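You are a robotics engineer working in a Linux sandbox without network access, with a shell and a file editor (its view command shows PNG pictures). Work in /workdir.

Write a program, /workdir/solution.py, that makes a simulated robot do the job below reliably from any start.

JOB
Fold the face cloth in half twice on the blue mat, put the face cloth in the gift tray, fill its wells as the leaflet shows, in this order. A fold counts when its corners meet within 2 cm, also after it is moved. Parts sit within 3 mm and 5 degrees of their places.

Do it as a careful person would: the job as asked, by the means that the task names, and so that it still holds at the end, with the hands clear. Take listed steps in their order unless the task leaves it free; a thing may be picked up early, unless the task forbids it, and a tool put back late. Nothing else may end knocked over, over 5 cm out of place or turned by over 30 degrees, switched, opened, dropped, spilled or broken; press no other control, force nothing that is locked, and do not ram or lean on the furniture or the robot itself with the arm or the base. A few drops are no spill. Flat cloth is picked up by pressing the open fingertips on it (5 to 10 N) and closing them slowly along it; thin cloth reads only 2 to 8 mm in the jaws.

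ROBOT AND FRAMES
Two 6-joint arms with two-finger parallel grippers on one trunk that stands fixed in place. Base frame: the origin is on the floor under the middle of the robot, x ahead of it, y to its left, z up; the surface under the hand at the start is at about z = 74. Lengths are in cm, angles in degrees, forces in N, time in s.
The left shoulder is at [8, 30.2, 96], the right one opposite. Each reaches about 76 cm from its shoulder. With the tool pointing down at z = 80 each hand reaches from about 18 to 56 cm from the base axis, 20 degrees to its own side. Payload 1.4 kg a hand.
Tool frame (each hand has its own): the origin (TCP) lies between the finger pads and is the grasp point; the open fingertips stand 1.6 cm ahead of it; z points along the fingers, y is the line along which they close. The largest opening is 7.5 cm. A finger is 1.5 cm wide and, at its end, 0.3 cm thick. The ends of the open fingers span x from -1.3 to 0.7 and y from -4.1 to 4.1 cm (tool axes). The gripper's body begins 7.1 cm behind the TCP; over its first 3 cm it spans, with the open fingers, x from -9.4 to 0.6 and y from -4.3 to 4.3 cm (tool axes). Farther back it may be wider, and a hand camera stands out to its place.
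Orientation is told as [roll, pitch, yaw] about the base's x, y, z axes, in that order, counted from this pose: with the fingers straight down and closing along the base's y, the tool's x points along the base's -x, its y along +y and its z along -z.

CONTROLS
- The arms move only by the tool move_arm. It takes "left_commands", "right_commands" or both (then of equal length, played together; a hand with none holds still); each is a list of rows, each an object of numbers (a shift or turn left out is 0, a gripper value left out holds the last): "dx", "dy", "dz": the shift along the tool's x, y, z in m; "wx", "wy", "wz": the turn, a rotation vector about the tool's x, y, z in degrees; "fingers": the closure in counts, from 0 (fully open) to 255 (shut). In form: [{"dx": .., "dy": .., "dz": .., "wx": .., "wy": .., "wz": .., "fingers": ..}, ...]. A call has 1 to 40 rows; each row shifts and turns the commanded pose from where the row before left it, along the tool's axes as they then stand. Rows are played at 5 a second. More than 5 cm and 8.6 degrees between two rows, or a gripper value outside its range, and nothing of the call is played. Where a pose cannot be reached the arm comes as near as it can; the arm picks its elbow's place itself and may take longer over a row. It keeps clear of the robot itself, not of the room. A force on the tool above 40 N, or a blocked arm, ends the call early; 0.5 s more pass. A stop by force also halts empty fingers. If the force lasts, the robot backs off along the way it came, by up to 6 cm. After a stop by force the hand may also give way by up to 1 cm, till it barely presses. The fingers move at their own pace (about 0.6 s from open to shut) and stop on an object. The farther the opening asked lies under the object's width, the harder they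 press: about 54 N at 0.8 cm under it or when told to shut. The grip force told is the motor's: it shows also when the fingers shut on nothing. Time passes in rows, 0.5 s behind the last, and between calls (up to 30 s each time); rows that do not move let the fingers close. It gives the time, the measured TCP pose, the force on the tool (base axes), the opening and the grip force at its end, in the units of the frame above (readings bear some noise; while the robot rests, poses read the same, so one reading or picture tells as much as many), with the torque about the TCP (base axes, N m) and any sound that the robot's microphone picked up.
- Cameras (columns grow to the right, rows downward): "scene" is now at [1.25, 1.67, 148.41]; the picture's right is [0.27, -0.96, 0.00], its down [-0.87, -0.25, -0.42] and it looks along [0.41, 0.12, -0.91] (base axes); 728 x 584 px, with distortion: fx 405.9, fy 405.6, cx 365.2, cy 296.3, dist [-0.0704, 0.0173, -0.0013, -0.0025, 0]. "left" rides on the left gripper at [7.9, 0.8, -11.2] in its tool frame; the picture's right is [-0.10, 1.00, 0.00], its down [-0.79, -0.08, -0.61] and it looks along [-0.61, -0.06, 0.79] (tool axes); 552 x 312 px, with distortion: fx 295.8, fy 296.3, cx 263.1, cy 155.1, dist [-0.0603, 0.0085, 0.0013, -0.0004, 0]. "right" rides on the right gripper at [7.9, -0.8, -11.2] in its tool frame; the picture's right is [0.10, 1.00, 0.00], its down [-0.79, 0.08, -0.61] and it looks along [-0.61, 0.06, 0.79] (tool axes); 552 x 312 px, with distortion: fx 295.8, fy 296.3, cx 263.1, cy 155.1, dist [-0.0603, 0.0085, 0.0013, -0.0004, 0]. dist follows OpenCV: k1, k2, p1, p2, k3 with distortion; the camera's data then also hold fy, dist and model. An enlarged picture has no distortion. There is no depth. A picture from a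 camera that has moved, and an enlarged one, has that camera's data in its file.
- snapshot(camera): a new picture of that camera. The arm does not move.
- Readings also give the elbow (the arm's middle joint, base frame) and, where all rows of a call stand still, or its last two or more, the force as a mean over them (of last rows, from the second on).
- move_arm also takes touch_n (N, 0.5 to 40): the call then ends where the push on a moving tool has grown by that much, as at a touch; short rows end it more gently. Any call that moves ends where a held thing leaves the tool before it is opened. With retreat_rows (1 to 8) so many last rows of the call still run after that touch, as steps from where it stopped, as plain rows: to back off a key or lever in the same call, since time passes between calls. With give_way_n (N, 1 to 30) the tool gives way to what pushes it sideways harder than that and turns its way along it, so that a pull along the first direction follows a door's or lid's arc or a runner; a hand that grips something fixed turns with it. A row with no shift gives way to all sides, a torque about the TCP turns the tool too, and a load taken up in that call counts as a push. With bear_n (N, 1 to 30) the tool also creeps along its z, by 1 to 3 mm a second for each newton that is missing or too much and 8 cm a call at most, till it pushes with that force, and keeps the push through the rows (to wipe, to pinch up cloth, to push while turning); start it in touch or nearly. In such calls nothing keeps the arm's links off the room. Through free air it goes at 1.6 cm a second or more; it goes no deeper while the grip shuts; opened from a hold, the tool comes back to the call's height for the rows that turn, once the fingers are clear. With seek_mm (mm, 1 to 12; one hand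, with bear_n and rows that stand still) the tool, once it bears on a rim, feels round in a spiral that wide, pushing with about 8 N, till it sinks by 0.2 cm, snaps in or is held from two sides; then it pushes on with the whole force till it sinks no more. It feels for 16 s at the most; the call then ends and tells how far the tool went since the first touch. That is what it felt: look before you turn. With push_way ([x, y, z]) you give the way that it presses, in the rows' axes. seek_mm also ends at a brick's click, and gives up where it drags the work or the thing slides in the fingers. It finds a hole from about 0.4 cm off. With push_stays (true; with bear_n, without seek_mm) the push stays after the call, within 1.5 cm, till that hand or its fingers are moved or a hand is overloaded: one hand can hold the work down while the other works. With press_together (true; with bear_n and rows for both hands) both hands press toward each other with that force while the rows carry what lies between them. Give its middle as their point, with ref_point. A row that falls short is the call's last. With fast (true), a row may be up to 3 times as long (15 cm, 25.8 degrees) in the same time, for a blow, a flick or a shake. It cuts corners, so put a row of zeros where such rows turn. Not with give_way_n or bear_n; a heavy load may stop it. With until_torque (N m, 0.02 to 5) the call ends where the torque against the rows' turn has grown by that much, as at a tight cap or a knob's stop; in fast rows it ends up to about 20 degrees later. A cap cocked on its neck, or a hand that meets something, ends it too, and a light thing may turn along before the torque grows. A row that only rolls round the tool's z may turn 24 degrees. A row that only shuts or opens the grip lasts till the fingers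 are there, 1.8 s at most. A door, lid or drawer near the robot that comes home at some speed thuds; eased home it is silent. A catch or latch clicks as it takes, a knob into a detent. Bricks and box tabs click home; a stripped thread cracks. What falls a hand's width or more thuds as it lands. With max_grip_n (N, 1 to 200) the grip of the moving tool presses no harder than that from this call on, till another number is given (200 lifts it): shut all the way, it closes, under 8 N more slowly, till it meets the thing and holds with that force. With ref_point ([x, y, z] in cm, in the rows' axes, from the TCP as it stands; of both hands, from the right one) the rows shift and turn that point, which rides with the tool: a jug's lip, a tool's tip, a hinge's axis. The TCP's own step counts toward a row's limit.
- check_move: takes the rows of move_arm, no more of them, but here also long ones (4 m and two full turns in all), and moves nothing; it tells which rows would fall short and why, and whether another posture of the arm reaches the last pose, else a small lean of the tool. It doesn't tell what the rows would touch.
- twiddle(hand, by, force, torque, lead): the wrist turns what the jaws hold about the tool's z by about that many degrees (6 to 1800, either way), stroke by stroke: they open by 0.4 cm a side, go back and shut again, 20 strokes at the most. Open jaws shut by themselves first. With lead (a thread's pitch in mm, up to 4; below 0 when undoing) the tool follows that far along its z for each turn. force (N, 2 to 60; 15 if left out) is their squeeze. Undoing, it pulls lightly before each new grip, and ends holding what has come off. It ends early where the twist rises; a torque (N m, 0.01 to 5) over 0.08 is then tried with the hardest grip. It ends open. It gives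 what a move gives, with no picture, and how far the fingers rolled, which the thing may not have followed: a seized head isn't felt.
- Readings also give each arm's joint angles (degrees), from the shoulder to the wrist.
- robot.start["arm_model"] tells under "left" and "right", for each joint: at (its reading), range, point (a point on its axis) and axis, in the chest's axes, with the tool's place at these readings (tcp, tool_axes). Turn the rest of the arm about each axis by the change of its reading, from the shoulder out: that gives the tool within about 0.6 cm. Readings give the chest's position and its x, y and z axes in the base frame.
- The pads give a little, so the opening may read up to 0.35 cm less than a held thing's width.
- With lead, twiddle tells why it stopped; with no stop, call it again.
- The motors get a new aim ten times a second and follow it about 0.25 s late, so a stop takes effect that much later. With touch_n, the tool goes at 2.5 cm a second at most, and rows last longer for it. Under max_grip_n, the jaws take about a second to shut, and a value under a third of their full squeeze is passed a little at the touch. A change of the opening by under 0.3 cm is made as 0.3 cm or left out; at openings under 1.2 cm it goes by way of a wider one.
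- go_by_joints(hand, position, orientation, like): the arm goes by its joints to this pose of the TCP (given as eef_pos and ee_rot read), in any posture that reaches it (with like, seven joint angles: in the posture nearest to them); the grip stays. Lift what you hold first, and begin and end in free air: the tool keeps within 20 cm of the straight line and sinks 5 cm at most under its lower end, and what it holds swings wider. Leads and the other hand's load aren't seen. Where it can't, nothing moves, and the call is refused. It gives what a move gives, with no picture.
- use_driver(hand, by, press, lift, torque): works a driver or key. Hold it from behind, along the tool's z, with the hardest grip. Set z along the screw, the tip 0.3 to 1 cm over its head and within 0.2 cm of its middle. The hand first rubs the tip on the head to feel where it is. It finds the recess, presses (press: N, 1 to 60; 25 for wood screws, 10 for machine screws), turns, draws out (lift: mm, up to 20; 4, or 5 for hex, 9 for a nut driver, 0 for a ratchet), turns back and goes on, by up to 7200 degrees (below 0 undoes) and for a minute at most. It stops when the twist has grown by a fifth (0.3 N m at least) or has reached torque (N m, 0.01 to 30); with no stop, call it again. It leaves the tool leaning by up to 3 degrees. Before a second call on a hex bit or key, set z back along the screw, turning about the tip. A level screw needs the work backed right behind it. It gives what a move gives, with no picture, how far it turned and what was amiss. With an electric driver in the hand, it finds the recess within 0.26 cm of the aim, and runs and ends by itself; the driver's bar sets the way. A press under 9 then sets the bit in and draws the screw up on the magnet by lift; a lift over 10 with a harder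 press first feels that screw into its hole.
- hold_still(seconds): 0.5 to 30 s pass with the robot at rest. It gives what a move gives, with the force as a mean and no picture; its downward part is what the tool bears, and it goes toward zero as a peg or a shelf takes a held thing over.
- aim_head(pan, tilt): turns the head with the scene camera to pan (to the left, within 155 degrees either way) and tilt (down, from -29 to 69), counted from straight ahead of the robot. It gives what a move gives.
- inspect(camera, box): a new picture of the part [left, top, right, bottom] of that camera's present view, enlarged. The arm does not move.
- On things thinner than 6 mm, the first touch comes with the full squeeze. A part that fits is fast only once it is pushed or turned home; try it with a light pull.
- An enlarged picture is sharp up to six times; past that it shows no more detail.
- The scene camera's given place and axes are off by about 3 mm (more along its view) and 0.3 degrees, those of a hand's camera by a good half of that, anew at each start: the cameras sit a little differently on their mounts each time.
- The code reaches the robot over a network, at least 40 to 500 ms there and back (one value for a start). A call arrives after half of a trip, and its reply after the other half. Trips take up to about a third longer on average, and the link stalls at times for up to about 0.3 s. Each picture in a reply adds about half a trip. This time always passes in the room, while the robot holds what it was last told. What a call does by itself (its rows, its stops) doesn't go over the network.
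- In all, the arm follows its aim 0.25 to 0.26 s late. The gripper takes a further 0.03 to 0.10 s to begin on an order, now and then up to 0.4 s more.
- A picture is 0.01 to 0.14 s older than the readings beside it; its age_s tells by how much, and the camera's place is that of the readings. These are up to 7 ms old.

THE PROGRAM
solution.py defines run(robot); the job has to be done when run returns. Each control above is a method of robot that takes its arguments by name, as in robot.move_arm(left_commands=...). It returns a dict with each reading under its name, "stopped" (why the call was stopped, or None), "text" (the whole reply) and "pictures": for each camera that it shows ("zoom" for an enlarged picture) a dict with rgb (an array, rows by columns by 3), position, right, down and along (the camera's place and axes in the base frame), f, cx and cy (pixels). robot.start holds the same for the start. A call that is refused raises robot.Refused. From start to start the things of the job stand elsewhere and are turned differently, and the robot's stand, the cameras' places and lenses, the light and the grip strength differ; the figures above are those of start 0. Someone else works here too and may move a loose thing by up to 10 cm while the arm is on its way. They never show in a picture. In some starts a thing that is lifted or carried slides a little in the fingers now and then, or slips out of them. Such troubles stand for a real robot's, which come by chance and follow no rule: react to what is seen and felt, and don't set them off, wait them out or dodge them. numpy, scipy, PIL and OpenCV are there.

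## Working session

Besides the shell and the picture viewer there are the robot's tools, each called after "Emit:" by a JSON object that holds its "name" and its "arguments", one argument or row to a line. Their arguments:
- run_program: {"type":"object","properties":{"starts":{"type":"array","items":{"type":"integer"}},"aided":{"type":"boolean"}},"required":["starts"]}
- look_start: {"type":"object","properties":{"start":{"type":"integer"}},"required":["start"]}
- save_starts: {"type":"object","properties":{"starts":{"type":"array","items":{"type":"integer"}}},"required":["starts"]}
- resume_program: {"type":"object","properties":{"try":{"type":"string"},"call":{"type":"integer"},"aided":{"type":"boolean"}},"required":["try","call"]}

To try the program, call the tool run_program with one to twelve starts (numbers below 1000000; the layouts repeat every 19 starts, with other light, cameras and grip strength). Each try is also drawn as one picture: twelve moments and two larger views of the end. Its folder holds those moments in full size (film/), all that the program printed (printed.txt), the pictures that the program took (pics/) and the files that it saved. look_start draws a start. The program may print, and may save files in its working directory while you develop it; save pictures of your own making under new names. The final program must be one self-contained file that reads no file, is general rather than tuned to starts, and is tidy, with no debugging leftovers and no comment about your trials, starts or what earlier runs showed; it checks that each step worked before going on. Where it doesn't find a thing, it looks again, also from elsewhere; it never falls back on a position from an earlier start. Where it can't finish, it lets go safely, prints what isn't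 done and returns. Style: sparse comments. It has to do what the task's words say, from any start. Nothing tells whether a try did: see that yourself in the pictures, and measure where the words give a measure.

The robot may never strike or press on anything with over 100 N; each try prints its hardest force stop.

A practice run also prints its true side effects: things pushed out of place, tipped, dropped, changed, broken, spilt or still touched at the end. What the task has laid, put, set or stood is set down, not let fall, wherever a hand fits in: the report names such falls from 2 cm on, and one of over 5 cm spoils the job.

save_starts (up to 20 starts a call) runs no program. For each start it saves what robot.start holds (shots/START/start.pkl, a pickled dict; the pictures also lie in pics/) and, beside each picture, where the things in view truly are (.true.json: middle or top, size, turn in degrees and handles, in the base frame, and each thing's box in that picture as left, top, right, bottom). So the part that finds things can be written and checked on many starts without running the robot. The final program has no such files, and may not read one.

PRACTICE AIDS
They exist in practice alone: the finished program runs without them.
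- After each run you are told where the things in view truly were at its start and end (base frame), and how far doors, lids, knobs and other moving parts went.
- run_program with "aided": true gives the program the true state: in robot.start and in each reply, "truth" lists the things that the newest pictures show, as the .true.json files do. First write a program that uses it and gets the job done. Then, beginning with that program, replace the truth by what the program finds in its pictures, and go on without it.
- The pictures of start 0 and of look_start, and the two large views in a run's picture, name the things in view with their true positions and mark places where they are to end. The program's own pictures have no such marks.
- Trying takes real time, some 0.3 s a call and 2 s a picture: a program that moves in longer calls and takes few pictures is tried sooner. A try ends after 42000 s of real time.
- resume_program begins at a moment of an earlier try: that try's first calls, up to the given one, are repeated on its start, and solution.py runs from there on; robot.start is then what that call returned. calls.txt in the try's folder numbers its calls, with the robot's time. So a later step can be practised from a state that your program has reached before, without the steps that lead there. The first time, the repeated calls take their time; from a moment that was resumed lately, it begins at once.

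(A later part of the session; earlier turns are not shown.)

```bash
cd /workdir; cat exp/log.py exp/full.py exp/e20.py; cat tools/res.sh; cat tools/keep.sh; cat tools/t76.py
```

```text
import pickle, time, traceback
np.set_printoptions(precision=1, suppress=True, linewidth=200)
TRAYS = {0: [43.5, -9.1], 1: [34.8, -13.6], 2: [33.3, 1.6], 3: [38.1, -16.0], 4: [35.0, -18.1], 5: [38.8, -7.8], 6: [37.2, -21.2], 7: [36.2, -16.1], 8: [38.7, -21.5], 9: [35.4, -2.5], 10: [47.1, -3.0], 11: [32.5, -17.3], 12: [42.7, 0.9], 13: [35.2, -19.8], 14: [35.6, -18.7], 15: [36.8, -6.4], 16: [33.3, -14.8], 17: [33.2, -5.3], 18: [35.6, -12.1]}
ARM_MODEL = {'left': {'at': [-7.2, 15.17, 0.0, 92.04, 72.65, 90.25, -7.48], 'range': [[-148.0, 173.0], [-88.0, 118.0], [0.0, 0.0], [2.0, 175.0], [-88.0, 88.0], [2.0, 178.0], [-118.0, 118.0]], 'point': [[6.0, 30.0, -4.09], [7.98, 30.25, 0.0], [7.98, 30.25, 0.0], [14.84, 31.11, 25.48], [39.82, 34.27, 23.96], [43.76, 34.77, 16.57], [39.85, 34.29, 13.03]], 'axis': [[0.0, 0.0, -1.0], [-0.1253, 0.9921, 0.0], [0.0, 0.0, 0.0], [-0.1253, 0.9921, 0.0], [-0.1253, 0.9921, 0.0], [0.9921, 0.1253, 0.0025], [-0.0019, -0.0046, 1.0]], 'slides': [False, False, False, False, False, False, False], 'tcp': [35.47, 34.37, -0.08], 'tool_axes': [[-1.0, 0.0049, -0.0019], [0.0049, 1.0, 0.0046], [0.0019, 0.0046, -1.0]]}, 'right': {'at': [49.86, 28.6, 0.0, 73.27, 77.72, 89.64, 49.62], 'range': [[-148.0, 173.0], [-88.0, 118.0], [0.0, 0.0], [2.0, 175.0], [-88.0, 88.0], [2.0, 178.0], [-118.0, 118.0]], 'point': [[6.0, -30.0, -4.09], [7.29, -28.47, 0.0], [7.29, -28.47, 0.0], [15.43, -18.81, 23.18], [31.68, 0.46, 24.01], [34.27, 3.52, 16.64], [31.72, 0.54, 13.08]], 'axis': [[0.0, 0.0, 1.0], [-0.7645, 0.6446, 0.0], [0.0, 0.0, 0.0], [-0.7645, 0.6446, 0.0], [-0.7645, 0.6446, 0.0], [-0.6446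, -0.7645, -0.0072], [-0.0001, 0.0096, -1.0]], 'slides': [False, False, False, False, False, False, False], 'tcp': [27.32, 0.64, -0.01], 'tool_axes': [[-1.0, -0.0042, 0.0001], [-0.0042, 0.9999, 0.0096], [-0.0001, 0.0096, -1.0]]}}
T0, STATE, LOG = time.time(), {'time': 0, 'truth': {}}, []


def log(*a):
    with open('log.txt', 'a') as f:
        print('%4.0f/%4.0f' % (STATE['time'], time.time() - T0), *a, file=f)


def remember(reply):
    STATE['time'], STATE['reply'] = reply.get('time', STATE['time']), reply
    for t in reply.get('truth', []):
        if 'centre' in t:
            STATE['truth'][t['name']] = dict(t, time=STATE['time'])


def cloth():
    t = STATE['truth'].get('face cloth')
    return '' if not t else str(t['own_corners']).replace(', ', ',') + ' o%.2f t%.1f' % (t['lies_open'], t['top_z']) + ' (old)' * (t['time'] < STATE['time'] - 1)


def mismatch():
    t = STATE['truth'].get('face cloth')
    if not t:
        return ''
    c = np.array(t['own_corners'])[:, :2]
    return ' '.join('%d%d:%.1f' % (i, j, dist(c[i], c[j])) for i, j in ((0, 3), (1, 2), (0, 1), (2, 3), (0, 2), (1, 3)) if dist(c[i], c[j]) < 12)


_note, _play = Body.note, Body.play


def note(self, reply):
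    remember(reply)
    return _note(self, reply)


def play(self, rows, may_stop=False, **options):
    try:
        return _play(self, rows, may_stop, **options)
    finally:
        r = STATE['reply']
        log('  ', '%dr' % max(map(len, rows.values())), *(k for k in options if k != 'push_way'), r['stopped'] or '',
            *('%s%s e%s Fz%.0f o%.2f' % (h.name[0], h.p, (10 * (h.p - h.aim[0])).round().astype(int), r[h.name + '_force'][2], h.opening) for h in rows),
            cloth() if STATE.get('cloth') else '')
        if r['stopped'] or any('out of reach' in k for k in r):
            log('TEXT', r['text'].replace('\n', ' | ')[:900])


Body.note, Body.play = note, play


def traced(cls, *names):
    for name in names:
        def wrapper(self, *a, _f=getattr(cls, name), _n=name, **k):
            log('>', _n)
            out = _f(self, *a, **k)
            if out is not None:
                log('<', _n, str(out).replace('\n', '')[:200])
            return out
        setattr(cls, name, wrapper)


def layout(robot):
    remember(robot.start)
    robot.start.setdefault('arm_model', ARM_MODEL)
    t = STATE['truth'].get('gift tray')
    return min(TRAYS, key=lambda n: dist(TRAYS[n], t['centre'][:2])) if t else -1


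def rel(ahead):
    c = np.array(STATE['truth']['face cloth']['own_corners'])[:, :2]
    M = np.array([way(ahead), way(ahead + 90)])[:, :2]
    pairs = [(i, j) for i in range(4) for j in range(i) if dist(c[i], c[j]) < 12]
    return ' '.join('%d-%d(%.1f %.1f)' % (i, j, *(M @ (c[i] - c[j]))) for i, j in pairs if i + j != 2 and i + j != 4) + ' max %.1f' % max([dist(c[i], c[j]) for i, j in pairs] or [99])

traced(Folder, 'pinch', 'plan_drag', 'laid_corners', 'quad', 'corner_leads', 'unmoved', 'plan_spread', 'back_off')
traced(Worker, 'tray_moved')
traced(Packer, 'try_well', 'back_off')
_fw = fit_wooden


def fit_wooden(view, thing, reaches, hidden=None):
    out = _fw(view, thing, reaches, hidden)
    if reaches[0] == 10:
        log('    wood', type(thing).__name__, thing.pose, '%.2f' % out)
    return out


def dump(w, f):
    pickle.dump({'%.1f' % STATE['time']: ([h.fault.tolist() for h in w.hands], f.ahead, f.side)}, open('state.pkl', 'ab'))


def after(cls, name, then):
    def wrapper(self, *a, _f=getattr(cls, name), **k):
        STATE['good'] = a[0].name if name == 'pack' else STATE.get('good')
        out = _f(self, *a, **k)
        then(self, *a)
        return out
    setattr(cls, name, wrapper)


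def cloth_step(name):
    def then(f):
        f.worker.snap()
        dump(f.worker, f)
        if 'face cloth' in STATE['truth']:
            log('==', name, cloth(), f.side, rel(f.ahead))
    after(Folder, name, then)


for _n in ('fold_once', 'fold_twice', 'to_tray'):
    cloth_step(_n)
after(Packer, 'pack', lambda k, g: log('==', g.name, true_good(g.name)))
after(Worker, 'get_ready', lambda w: (log('== ready', *[(len(h.looks), h.fault[:6]) for h in w.hands], *['%s %.2f' % (n, f.score) for n, f in w.found.items()]), STATE.update(cloth=1)))
_sighted = Folder.sighted


def sighted(self, hold, height):
    out = _sighted(self, hold, height)
    log('    sighted', hold.hand.name, 'none' if out is hold else '%.2f' % ((out.edge - hold.edge) @ -way(hold.inward)), hold.edge, '%.0f' % hold.inward, 'lean', hold.lean)
    return out


Folder.sighted = sighted
_onto = Folder.onto_end


def onto_end(self, hold, corner):
    out = _onto(self, hold, corner)
    log('    onto_end %.2f' % ((out.edge - hold.edge) @ way(hold.inward)))
    return out


Folder.onto_end = onto_end
traced(Folder, 'put_back')
_bear = Packer.bear


def bear(self, hand, force, rows, **k):
    g = hand.load.good
    if force == 5 and NAMES[g.name] in STATE['truth']:
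        t, tr = STATE['truth'][NAMES[g.name]], STATE['truth']['gift tray']
        off = np.array(t['centre']) - tr['centre'] - turn(UP, tr['yaw'] + 90) @ at(TRUE_WELL[g.name], 0)
        log('    AIM', g.name, hand.name, 'lean', hand.load.lean, 'w', hand.load.width, (10 * off @ turn(UP, heading(-hand.R[:, 0]))).round()[:2])
    return _bear(self, hand, force, rows, **k)


Packer.bear = bear
_run = run


def run(robot):
    log('layout', layout(robot))
    try:
        _run(robot)
    except Exception as e:
        log(traceback.format_exc())
        print(repr(e))
    robot.aim_head(pan=0, tilt=58)
    t = STATE['truth'].get('gift tray')
    if t:
        w = Body(robot)
        w.zoom(w.snap(), np.array(t['centre']) + grid((-17, 17), (-17, 17), [0]))
        log('== end', *[n + ' ' + true_good(n).split('WELL')[-1] for n in NAMES], _cloth(), rel(0))
_offset = Weave.offset


def weave_offset(self, look, corner, axes, z):
    out = _offset(self, look, corner, axes, z)
    log('## weave', 'none' if out is None else '%.2f %.2f' % tuple(out), cloth())
    return out


Weave.offset = weave_offset


_end_carry = Folder.let_go


def let_go(self, holds, stages):
    if stages is self.END_DROP:
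        w, h = self.worker, holds[0]
        c = h.edge - way(h.inward) * 9 + way(self.ahead) * 3 + UP * 3
        w.zoom(w.view, c + grid((-4.5, 4.5), (-4.5, 4.5), [0]), 0)
        w.zoom(w.view, c + grid((-10, 10), (-10, 10), [0]), 0)
        w.snap(h.hand)
        log('## prerelease', cloth())
    return _end_carry(self, holds, stages)


Folder.let_go = let_go
_laid = Folder.laid_corners


def laid_corners(self, origin, ahead):
    out = _laid(self, origin, ahead)
    if out is not None:
        w = self.worker
        w.zoom(w.view, at(out.mean(0) + (way(ahead) * 7 + way(ahead + 90) * 6 * self.side)[:2], MAT_Z) + grid((-4.5, 4.5), (-4.5, 4.5), [0]), 0)
        log('## laidzoom', cloth())
    return out


Folder.laid_corners = laid_corners


def offsets(f, order):
    c = np.array(STATE['truth']['face cloth']['own_corners'])[order]
    return ((c - c[0])[1:, :2] @ np.array([way(f.ahead), -f.side * way(f.ahead + 90)])[:, :2].T).ravel()


def cycle(f, order, where, run_, yaw, dlean, tip):
    w = f.worker
    quad = f.quad(4, CLOTH_SIDE / 2)
    w.zoom(w.view, at(quad[0 if f.side > 0 else 3], MAT_Z + 1.5) + grid((-4, 4), (-4, 4), [0]), 0)
    before = offsets(f, order)
    open_end, spine = quad[([0, 3] if where == 'near' else [1, 2])[::f.side]]
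    toward = f.side * (1 if where == 'near' else -1)
    inward = f.ahead + (0 if where == 'near' else 180)
    edge = open_end + unit(spine - open_end) * run_
    ups = [(8.5, 4.5, 10 if tip < 0 else 25, 1.2), (11.3, 9, tip, 1.2), (12, 15.2, tip, 1.2)]
    downs = [(13, 14.7, tip, 1.2), (13, 9.2, tip, 1.2), (10.5, 6.5, tip, 1.2), (8.4, 4.5, tip, 1.2)]
    drop = [(6.8, 2.6, 12 if tip > 0 else tip, 1.2)] + Folder.STACK_DROP[1:]
    f.tried = []
    hold = f.choose(edge, inward + toward * yaw, lambda h: min(1.2, h.ease(f.room, f.STACK.stages + ups + drop)[0]) - abs(h.lean) / 30)
    if hold.ease(f.room, f.STACK.stages + ups + drop)[0] < 0:
        log('## skip')
        return
    w.jaws([hold.hand], 7.5)
    w.travel(hold.hand, *hold.pose(f.STACK.stage(7.5, 4)))
    hold = f.sighted(hold, f.STACK.height)
    f.pinch(hold, f.STACK)
    opening = hold.hand.opening
    f.carry([hold], ups)
    w.settle([hold.hand], 0.3, 1)
    there = Hold(hold.hand, hold.flip, hold.lean + dlean * hold.flip * toward, hold.edge[:2], hold.inward)
    f.carry([there], downs)
    f.STACK_DROP = drop
    f.unpinch(there)
    w.park(hold.hand)
    w.snap()
    f.quad(4, CLOTH_SIDE / 2) if STATE.get('last') else None
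    log('## cycle', where, run_, yaw, dlean, tip, hold.hand.name, hold.lean * hold.flip * toward, '%.2f' % opening, *('%.2f' % x for x in np.r_[before, offsets(f, order)]))


def _run(robot):
    w = Worker(robot)
    f = Folder(w)
    w.get_ready()
    persist(f.step, f.back_off, lambda: f.done == 1, 4)
    c = np.array(STATE['truth']['face cloth']['own_corners'])
    b = c[:, :2] @ (-f.side * way(f.ahead + 90))[:2]
    order = np.lexsort((c[:, 2], b < b.mean()))[[0, 1, 3, 2]]
    persist(f.step, f.back_off, lambda: f.done == 2, 5)
    rng = np.random.default_rng(int(1000 * abs(w.tray.pose[0])))
    for k in range(5):
        v = ('far', 4.2, 0, 0, 25) if k == 4 else ('near', (4.2, 4.2, 7.0)[rng.integers(3)], (-20, 0, 20)[rng.integers(3)], (-12, 0, 12)[rng.integers(3)], (25, -20)[rng.integers(2)])
        try:
            cycle(f, order, *v)
        except Mishap as m:
            log('## mishap', m)
            f.back_off()
#!/bin/bash
# res.sh TRY DUMPINDEX 'dict(...)' exp
cd /workdir; python3 - "$@" <<'Q' > exp/_r.py
import sys,pickle
a=sys.argv;f=open('runs/%s/state.pkl'%a[1],'rb')
for _ in range(int(a[2])+1): d=list(pickle.load(f).values())[0]
print('\nSAVED=',repr(([[round(x,4) for x in f] for f in d[0]],float(d[1]),int(d[2]))));print('VAR=',a[3]);print(open(a[4]).read())
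Q
tools/mk.sh exp/glog.py exp/_r.py
#!/bin/bash
# keep.sh RUN: copy logs and pkls
cd /workdir; for d in runs/$1_start*; do n=${d##*start}; mkdir -p data/r$1_$n; cp $d/log.txt $d/*.pkl data/r$1_$n/ 2>/dev/null; done
"""corner offsets (a, b) relative to corner 1 on the mat after fold 2 and in the tray after letting go; tuning"""
import sys,re,pickle,glob,numpy as np
np.set_printoptions(precision=2,suppress=True,linewidth=200)
def load(r):
    L=open(r+'/log.txt').read().split('\n')
    st={}
    with open(r+'/state.pkl','rb') as f:
        while True:
            try: st.update(pickle.load(f))
            except EOFError: break
    _,ahead,side=list(st.values())[0]
    C=lambda l:np.array(eval(re.search(r'\[\[.*\]\]',l)[0]))
    i=[k for k,l in enumerate(L) if '== fold_twice' in l][0];j=[k for k,l in enumerate(L) if '== to_tray' in l][0]
    a=np.radians(ahead);M=np.array([[np.cos(a),np.sin(a)],[side*np.sin(a),-side*np.cos(a)]])
    c0=C([l for l in L if '== fold_once' in l][0]);u=c0[:,:2]@M.T;order=np.lexsort((c0[:,2],u[:,1]<u[:,1].mean()));order=order[[0,1,3,2]]
    one=c0[order][:,:2]@M.T
    mat=C(L[i])[order][:,:2]@M.T
    rows=[l for l in L[i:j] if re.search(r' \d+r .*\[\[',l)]
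    k=[n for n,l in enumerate(rows) if re.search(r' [78]r .* o[4567]\.\d\d',l) and 'bear_n' not in l][-1]
    # heading of the lay-down from the hand's motion
    P=lambda l:np.array(re.search(r'[lr]\[([-\d. ]+)\] e',l)[1].split(),float)
    m=[l for l in L[i:j+1] if '## laid' in l]
    if m:
        d={int(a):(float(b),float(c)) for a,b,c in re.findall(r'(\d)\((\S+) (\S+) \S+\)',m[0])}
        tray=np.array([d[o] for o in order])*[1,-side]
    else:
        v=P(rows[k-5])[:2]-P(rows[k-1])[:2];an=np.arctan2(v[1],v[0])
        tray=C(rows[k+1])[order][:,:2]@np.array([[np.cos(an),np.sin(an)],[side*np.sin(an),-side*np.cos(an)]]).T
    return np.r_[one[1]-one[0],one[2]-one[3]],mat-mat[0],tray-tray[0]
def mx(c): return np.linalg.norm(c[...,:,None,:]-c[...,None,:,:],axis=-1).max((-1,-2))
if __name__=='__main__':
    D={}
    for r in sorted(sum((glob.glob('/workdir/data/r%s_*'%n) for n in sys.argv[1:]),[])):
        try: D[r[-7:]]=load(r)
        except Exception as e: print(r,repr(e));continue
        o,m,t=D[r[-7:]];print(r[-7:],'one',o,'mat',m[1:].ravel().round(1),'%.1f'%mx(m),'d',(t-m)[1:].ravel().round(1),'%.1f'%mx(t))
    last=[k for k in D if k[:3]==sys.argv[-1]]
    mats=np.array([D[k][1] for k in last]);ds=np.array([v[2]-v[1] for v in D.values()])
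    print('mat',mats.mean(0)[1:].ravel(),mats.std(0)[1:].ravel());print('d',ds.mean(0)[1:].ravel(),ds.std(0)[1:].ravel())
    def sh(s): return np.array([[0,0],[s[0],s[2]],[s[1]+s[3],s[4]-s[2]],[s[3],s[4]]])
    rng=np.random.default_rng(0);noise=rng.normal(0,0.12,(len(mats),len(ds),4,2))
    def cost(s):
        m=mats[:,None]+sh(s)+noise;v=np.maximum(mx(m),mx(m+ds[None]))
        return (1/(1+np.exp(-(v-1.9)/0.12))).mean(),(v>2).mean(),np.median(v)
    from scipy.optimize import minimize
    print('now',cost(np.zeros(5)));r=minimize(lambda s:cost(s)[0],np.zeros(5),method='Powell');print('static lead, moving lead, aside, end shift, end run',r.x,cost(r.x))
```

```bash
cd /workdir; python3 tools/t76.py 039 040 042; cat src/g_clothsee.py | sed -n 95,160p
```

```text
/workdir/data/r039_286 IndexError('list index out of range')
039_288 one [ 0.38  1.46 -0.52  1.48] mat [ 0.1  1.5 -0.1  1.6  0.1  0.8] 1.6 d [ 0.3 -0.   0.5 -0.4  0.9 -0.4] 1.5
039_291 one [ 0.36  1.15 -0.29  0.99] mat [-0.2  1.1 -0.5  2.3 -0.4  1.2] 2.3 d [-0.  -0.6  0.  -0.5 -0.1 -0.7] 1.8
039_293 one [ 0.53  1.19 -0.16  1.3 ] mat [ 0.1  1.2 -0.7  1.9 -0.6  1. ] 2.1 d [ 0.  -0.5 -0.3 -0.7 -0.2 -0.8] 1.6
039_294 one [0.28 1.1  0.08 1.2 ] mat [-0.1  1.   0.3  2.  -0.   0.5] 2.0 d [ 0.1 -0.5 -0.  -0.7  0.1 -0.9] 1.6
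039_295 one [ 0.35  0.92 -0.07  1.4 ] mat [-0.1  1.  -0.7  0.4 -0.7 -0.3] 1.5 d [ 0.2 -0.2 -0.3 -0.1 -0.2 -0.1] 1.6
039_296 one [ 0.51  0.77 -0.2   1.09] mat [ 0.1  0.8 -0.7  1.1 -0.5  0.1] 1.4 d [ 0.5  0.2  0.2  0.2  0.1 -0. ] 1.4
039_298 one [ 0.73  1.07 -0.21  1.47] mat [ 0.4  1.  -0.7  0.4 -0.5  0. ] 1.4 d [ 0.  -0.1 -0.2 -0.2 -0.  -0.5] 1.7
039_300 one [ 0.5  1.1 -0.2  1.3] mat [ 0.1  1.1 -0.6  1.4 -0.2  0.3] 1.5 d [ 0.5 -0.2  0.9 -0.5  0.6 -0.5] 1.1
039_301 one [0.06 0.9  0.06 1.  ] mat [-0.3  1.   0.   1.7  0.2  0.1] 1.7 d [ 0.4 -0.2  0.4 -0.3  0.7 -0.8] 2.1
039_302 one [ 0.97  1.03 -0.44  1.29] mat [ 0.9  1.1 -0.1  1.5  0.3  0.9] 1.5 d [-0.6  0.3 -1.  -0.1 -1.4 -0.3] 1.8
039_303 one [ 0.18  0.98 -0.08  1.23] mat [-0.1  0.8 -0.6  0.4 -0.  -2.3] 3.2 d [ 0.5 -0.1  1.  -0.   0.6  0.6] 2.5
040_304 one [0.5 0.8 0.1 1.4] mat [0.1 0.8 0.5 2.7 0.5 1.6] 2.7 d [ 0.1 -0.5 -0.3 -0.7  0.2 -0.6] 2.0
040_305 one [-0.   0.4  0.1  1. ] mat [-0.5  0.4  0.5  2.  -0.2 -0.6] 2.7 d [ 0.2 -0.7 -0.1 -0.9 -0.9 -1.5] 3.5
040_306 one [0.26 0.59 0.18 1.29] mat [-0.2  0.7  0.4  1.2  0.3  0.5] 1.3 d [ 0.2 -0.6  0.1 -0.5  0.3 -0.6] 0.9
040_307 one [ 0.41  1.09 -0.19  1.2 ] mat [-0.1  1.   0.2  1.7  0.4  0.8] 1.7 d [-0.9  0.  -1.8 -0.1 -1.8 -0.1] 2.2
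040_308 one [ 0.31  0.74 -0.65  1.23] mat [ 0.   0.8 -0.9  1.  -0.1  0.4] 1.4 d [ 0.4 -0.3  0.3 -0.5  0.1 -0.5] 1.1
040_309 one [-0.5   0.1   0.48  1.7 ] mat [-0.8  0.2  0.7  0.7  0.8 -0.8] 1.9 d [ 0.2  0.2 -0.2  0.  -0.7  0.4] 1.2
040_310 one [0.39 0.66 0.2  0.78] mat [-0.1  0.7 -0.1  1.5 -0.5  0.1] 1.5 d [ 0.1 -0.6  0.1 -0.7 -0.4 -0.8] 1.8
040_311 one [0.4  0.5  0.01 0.7 ] mat [ 0.   0.7 -0.1  2.4 -0.4  1.1] 2.4 d [-0.1 -0.7 -0.  -0.6  0.2 -0.7] 1.8
040_312 one [ 0.41  0.69 -0.58  1.41] mat [ 0.1  0.8 -0.7  1.1  0.   0.1] 1.3 d [ 0.3 -0.3 -0.  -0.3 -0.3 -0.6] 1.4
040_313 one [ 0.06  0.8  -0.05  1.  ] mat [-0.3  0.8  0.2  2.5 -0.1  1.2] 2.5 d [ 0.2 -0.3 -0.2 -0.7  0.2 -1.1] 1.8
040_314 one [-0.02  0.2   0.47  1.74] mat [-0.5  0.3  0.1  0.4 -0.2 -0. ] 0.6 d [ 0.7 -0.3  0.4 -0.1  0.7 -0. ] 0.6
040_321 one [0.19 0.8  0.49 1.21] mat [-0.3  0.8  0.2  1.4 -0.4  0.1] 1.4 d [1.9 0.6 1.5 0.8 1.5 0.8] 2.8
042_346 one [ 0.2   1.02 -0.62  1.25] mat [-0.1  1.  -1.   0.8 -0.3  0.1] 1.3 d [ 0.7  0.1  0.3 -0.2  0.1  0. ] 1.3
042_348 one [ 0.11  0.89 -0.13  0.62] mat [-0.3  0.8 -0.2  1.   0.1 -0.3] 1.4 d [ 0.5  0.3  0.6 -0.1  0.9 -0.3] 1.9
042_349 one [0.31 0.8  0.   0.6 ] mat [-0.1  0.9 -0.2  1.4 -0.5 -0.2] 1.6 d [ 0.6 -0.6  0.5 -0.6  0.6 -0.6] 1.6
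042_350 one [ 0.55  1.28 -0.55  1.22] mat [ 0.3  1.4 -0.1  1.5  0.9  0.8] 1.5 d [ 0.1 -0.5 -0.5 -1.1 -1.1 -1.3] 1.5
042_351 one [0.49 1.01 0.08 1.1 ] mat [-0.2  0.9  0.4  1.8 -0.   0.1] 1.8 d [ 0.6 -0.6  0.5 -0.7  0.2 -0.5] 1.7
042_352 one [ 0.39  1.53 -0.14  1.99] mat [-0.   1.6 -0.1  1.  -0.2  0.3] 1.6 d [ 0.4 -0.4  0.3 -0.4  0.9 -0.3] 1.3
042_353 one [0.11 1.   0.11 0.9 ] mat [-0.2  0.9  0.1  1.3 -0.  -0.1] 1.4 d [ 0.3 -0.4  0.6 -0.5  0.4 -0.7] 1.6
042_354 one [ 0.24  1.56 -0.06  1.51] mat [ 0.2  1.3 -0.   2.   0.8  0.4] 2.0 d [-0.4 -0.5  0.2 -0.3 -0.3 -0.6] 1.9
042_358 one [ 0.28  0.91 -0.22  1.  ] mat [-0.2  0.9 -0.4  1.4 -0.3  0.1] 1.5 d [ 0.1 -0.8  0.5 -0.7  0.6 -0.9] 1.5
042_359 one [ 1.77  1.63 -0.23  1.7 ] mat [ 1.6  1.5 -0.1  0.9 -0.   0.9] 2.2 d [-1.5  0.3 -1.5 -0.2 -2.5 -1.2] 3.4
042_361 one [0.41 0.99 0.02 1.6 ] mat [ 0.   1.  -0.4  1.2  0.4 -0.3] 1.7 d [ 0.4 -0.4 -0.1 -0.8 -0.8 -1.2] 2.3
042_362 one [ 0.39  1.18 -0.12  1.11] mat [-0.   0.9  0.2  2.   0.1  0.3] 2.0 d [ 0.2 -0.2 -0.1 -0.7  0.4 -0.9] 1.9
mat [ 0.07  1.1  -0.15  1.36  0.08  0.17] [0.48 0.27 0.33 0.39 0.42 0.37]
d [ 0.21 -0.26  0.06 -0.4  -0.01 -0.52] [0.52 0.34 0.61 0.36 0.81 0.49]
now (np.float64(0.5046303373293937), np.float64(0.40476190476190477), np.float64(1.893236671206823))
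static lead, moving lead, aside, end shift, end run [-0.26  0.12  0.19 -0.24  0.07] (np.float64(0.4593926819666983), np.float64(0.3404761904761905), np.float64(1.8333471327472148))
        return []
    before, after = outline - np.roll(outline, 8, 0), np.roll(outline, -8, 0) - outline
    bend = np.degrees(np.arctan2(before[:, 0] * after[:, 1] - before[:, 1] * after[:, 0], (before * after).sum(1)))
    peaks = np.nonzero((bend > 45) & (bend == ndi.maximum_filter1d(bend, 13, mode='wrap')))[0]
    return sorted((Corner(outline, i) for i in peaks), key=lambda c: c.flaw)


def corner_pairs(outline):
    """The right and the left corner of each edge that faces away from the robot, the crispest first."""
    corners = [corner for corner in corners_of(outline) if corner.flaw < 2.2]
    pairs = [(a, b) for a, b in product(corners, corners)
             if a.flaw + b.flaw < 3.3 and 23 < (b.run - a.run) % (0.2 * len(outline)) < 33 and a.p[1] < b.p[1]]
    return sorted(pairs, key=lambda pair: pair[0].flaw + pair[1].flaw)[:3]


def quad_of(outline, ahead):
    """The near right, far right, far left and near left corners of a nearly square-cornered outline, or None."""
    if len(outline) < 100:
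        return None
    ahead += wrap(cv2.minAreaRect(outline.astype(np.float32))[2] - ahead, 90)
    sides = []
    for out in ahead + np.array([-90, 0, 90, 180]):
        depth, across = outline @ way(out)[:2], outline @ way(out + 90)[:2]
        middle = abs(across - (across.max() + across.min()) / 2) < 0.38 * np.ptp(across)
        side = middle & (depth > (depth.max() + depth.min()) / 2)
        if side.sum() < 10:
            return None
        sides.append(fit_line(outline[side]))
    if max(side[2] for side in sides) > 0.8:
        return None
    return np.array([crossing(sides[k - 1], sides[k]) for k in range(4)])


class Weave:
    """The mottled pattern near a corner of the cloth, by which that part is known again when it is turned over."""
    CELL, PATCH, REACH = 0.07, 30, 36
    START, SIZE = np.array([1.2, 5.5]), np.array([90, 75])

    def __init__(self, look, corner, axes):
        self.pattern = self.plan(look, corner, axes, MAT_Z + 0.5, self.REACH)

    def plan(self, look, corner, axes, z, margin):
        """The pattern seen from above, along these axes from the corner; strong edges count for little."""
        cells = np.stack(np.mgrid[-margin:self.SIZE[0] + margin, -margin:self.SIZE[1] + margin], -1)
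        points = at(corner + (self.START + self.CELL * cells) @ axes, z)
        view = look(points)
        shade = sample(cv2.GaussianBlur(np.log(view.rgb.mean(-1, np.float32) + 3), (0, 0), 1), view.project(points))
        grain = ndi.gaussian_filter(shade, 0.5) - ndi.gaussian_filter(shade, 2.5)
        strength = np.sqrt(ndi.gaussian_filter(grain ** 2, 3))
        usual = 1.3 * np.median(strength) + 1e-4
        return (grain * usual / np.maximum(strength, usual) ** 2).astype(np.float32)

    def offset(self, look, corner, axes, z):
        """Where the corner would lie if its part lay flat, along these axes from that place; None if the pattern is not clear."""
        seen, n = self.plan(look, corner, axes, z, 0), self.PATCH
        starts = grid(*(range(0, size - n + 1, n // 2) for size in self.SIZE)).astype(int)
        fits = [cv2.matchTemplate(self.pattern[i:i + n + 2 * self.REACH, j:j + n + 2 * self.REACH], seen[i:i + n, j:j + n], cv2.TM_CCORR)
                for i, j in starts]
        fits, spins = ndi.maximum_filter(np.maximum(fits, 0) ** 2, (1, 3, 3)), np.radians(np.arange(-9, 9.1, 1.5))
        levers, quarter = starts - starts.mean(0), np.array([[0, 1], [-1, 0]])
        totals = [ndi.gaussian_filter(sum(np.roll(fit, -shift, (0, 1)) for fit, shift in zip(fits, (spin * levers @ quarter).round().astype(int))), 1)
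                  for spin in spins]
        best, *peak = np.unravel_index(np.argmax(totals), np.shape(totals))
        total = totals[best] - np.median(totals[best])
        if total.max() > 2 * total.ravel()[dist(grid(*map(range, total.shape)), peak) > 9].max():
            return self.CELL * (self.REACH - np.array(peak)) + spins[best] * (self.START + self.CELL * self.SIZE / 2) @ quarter
```

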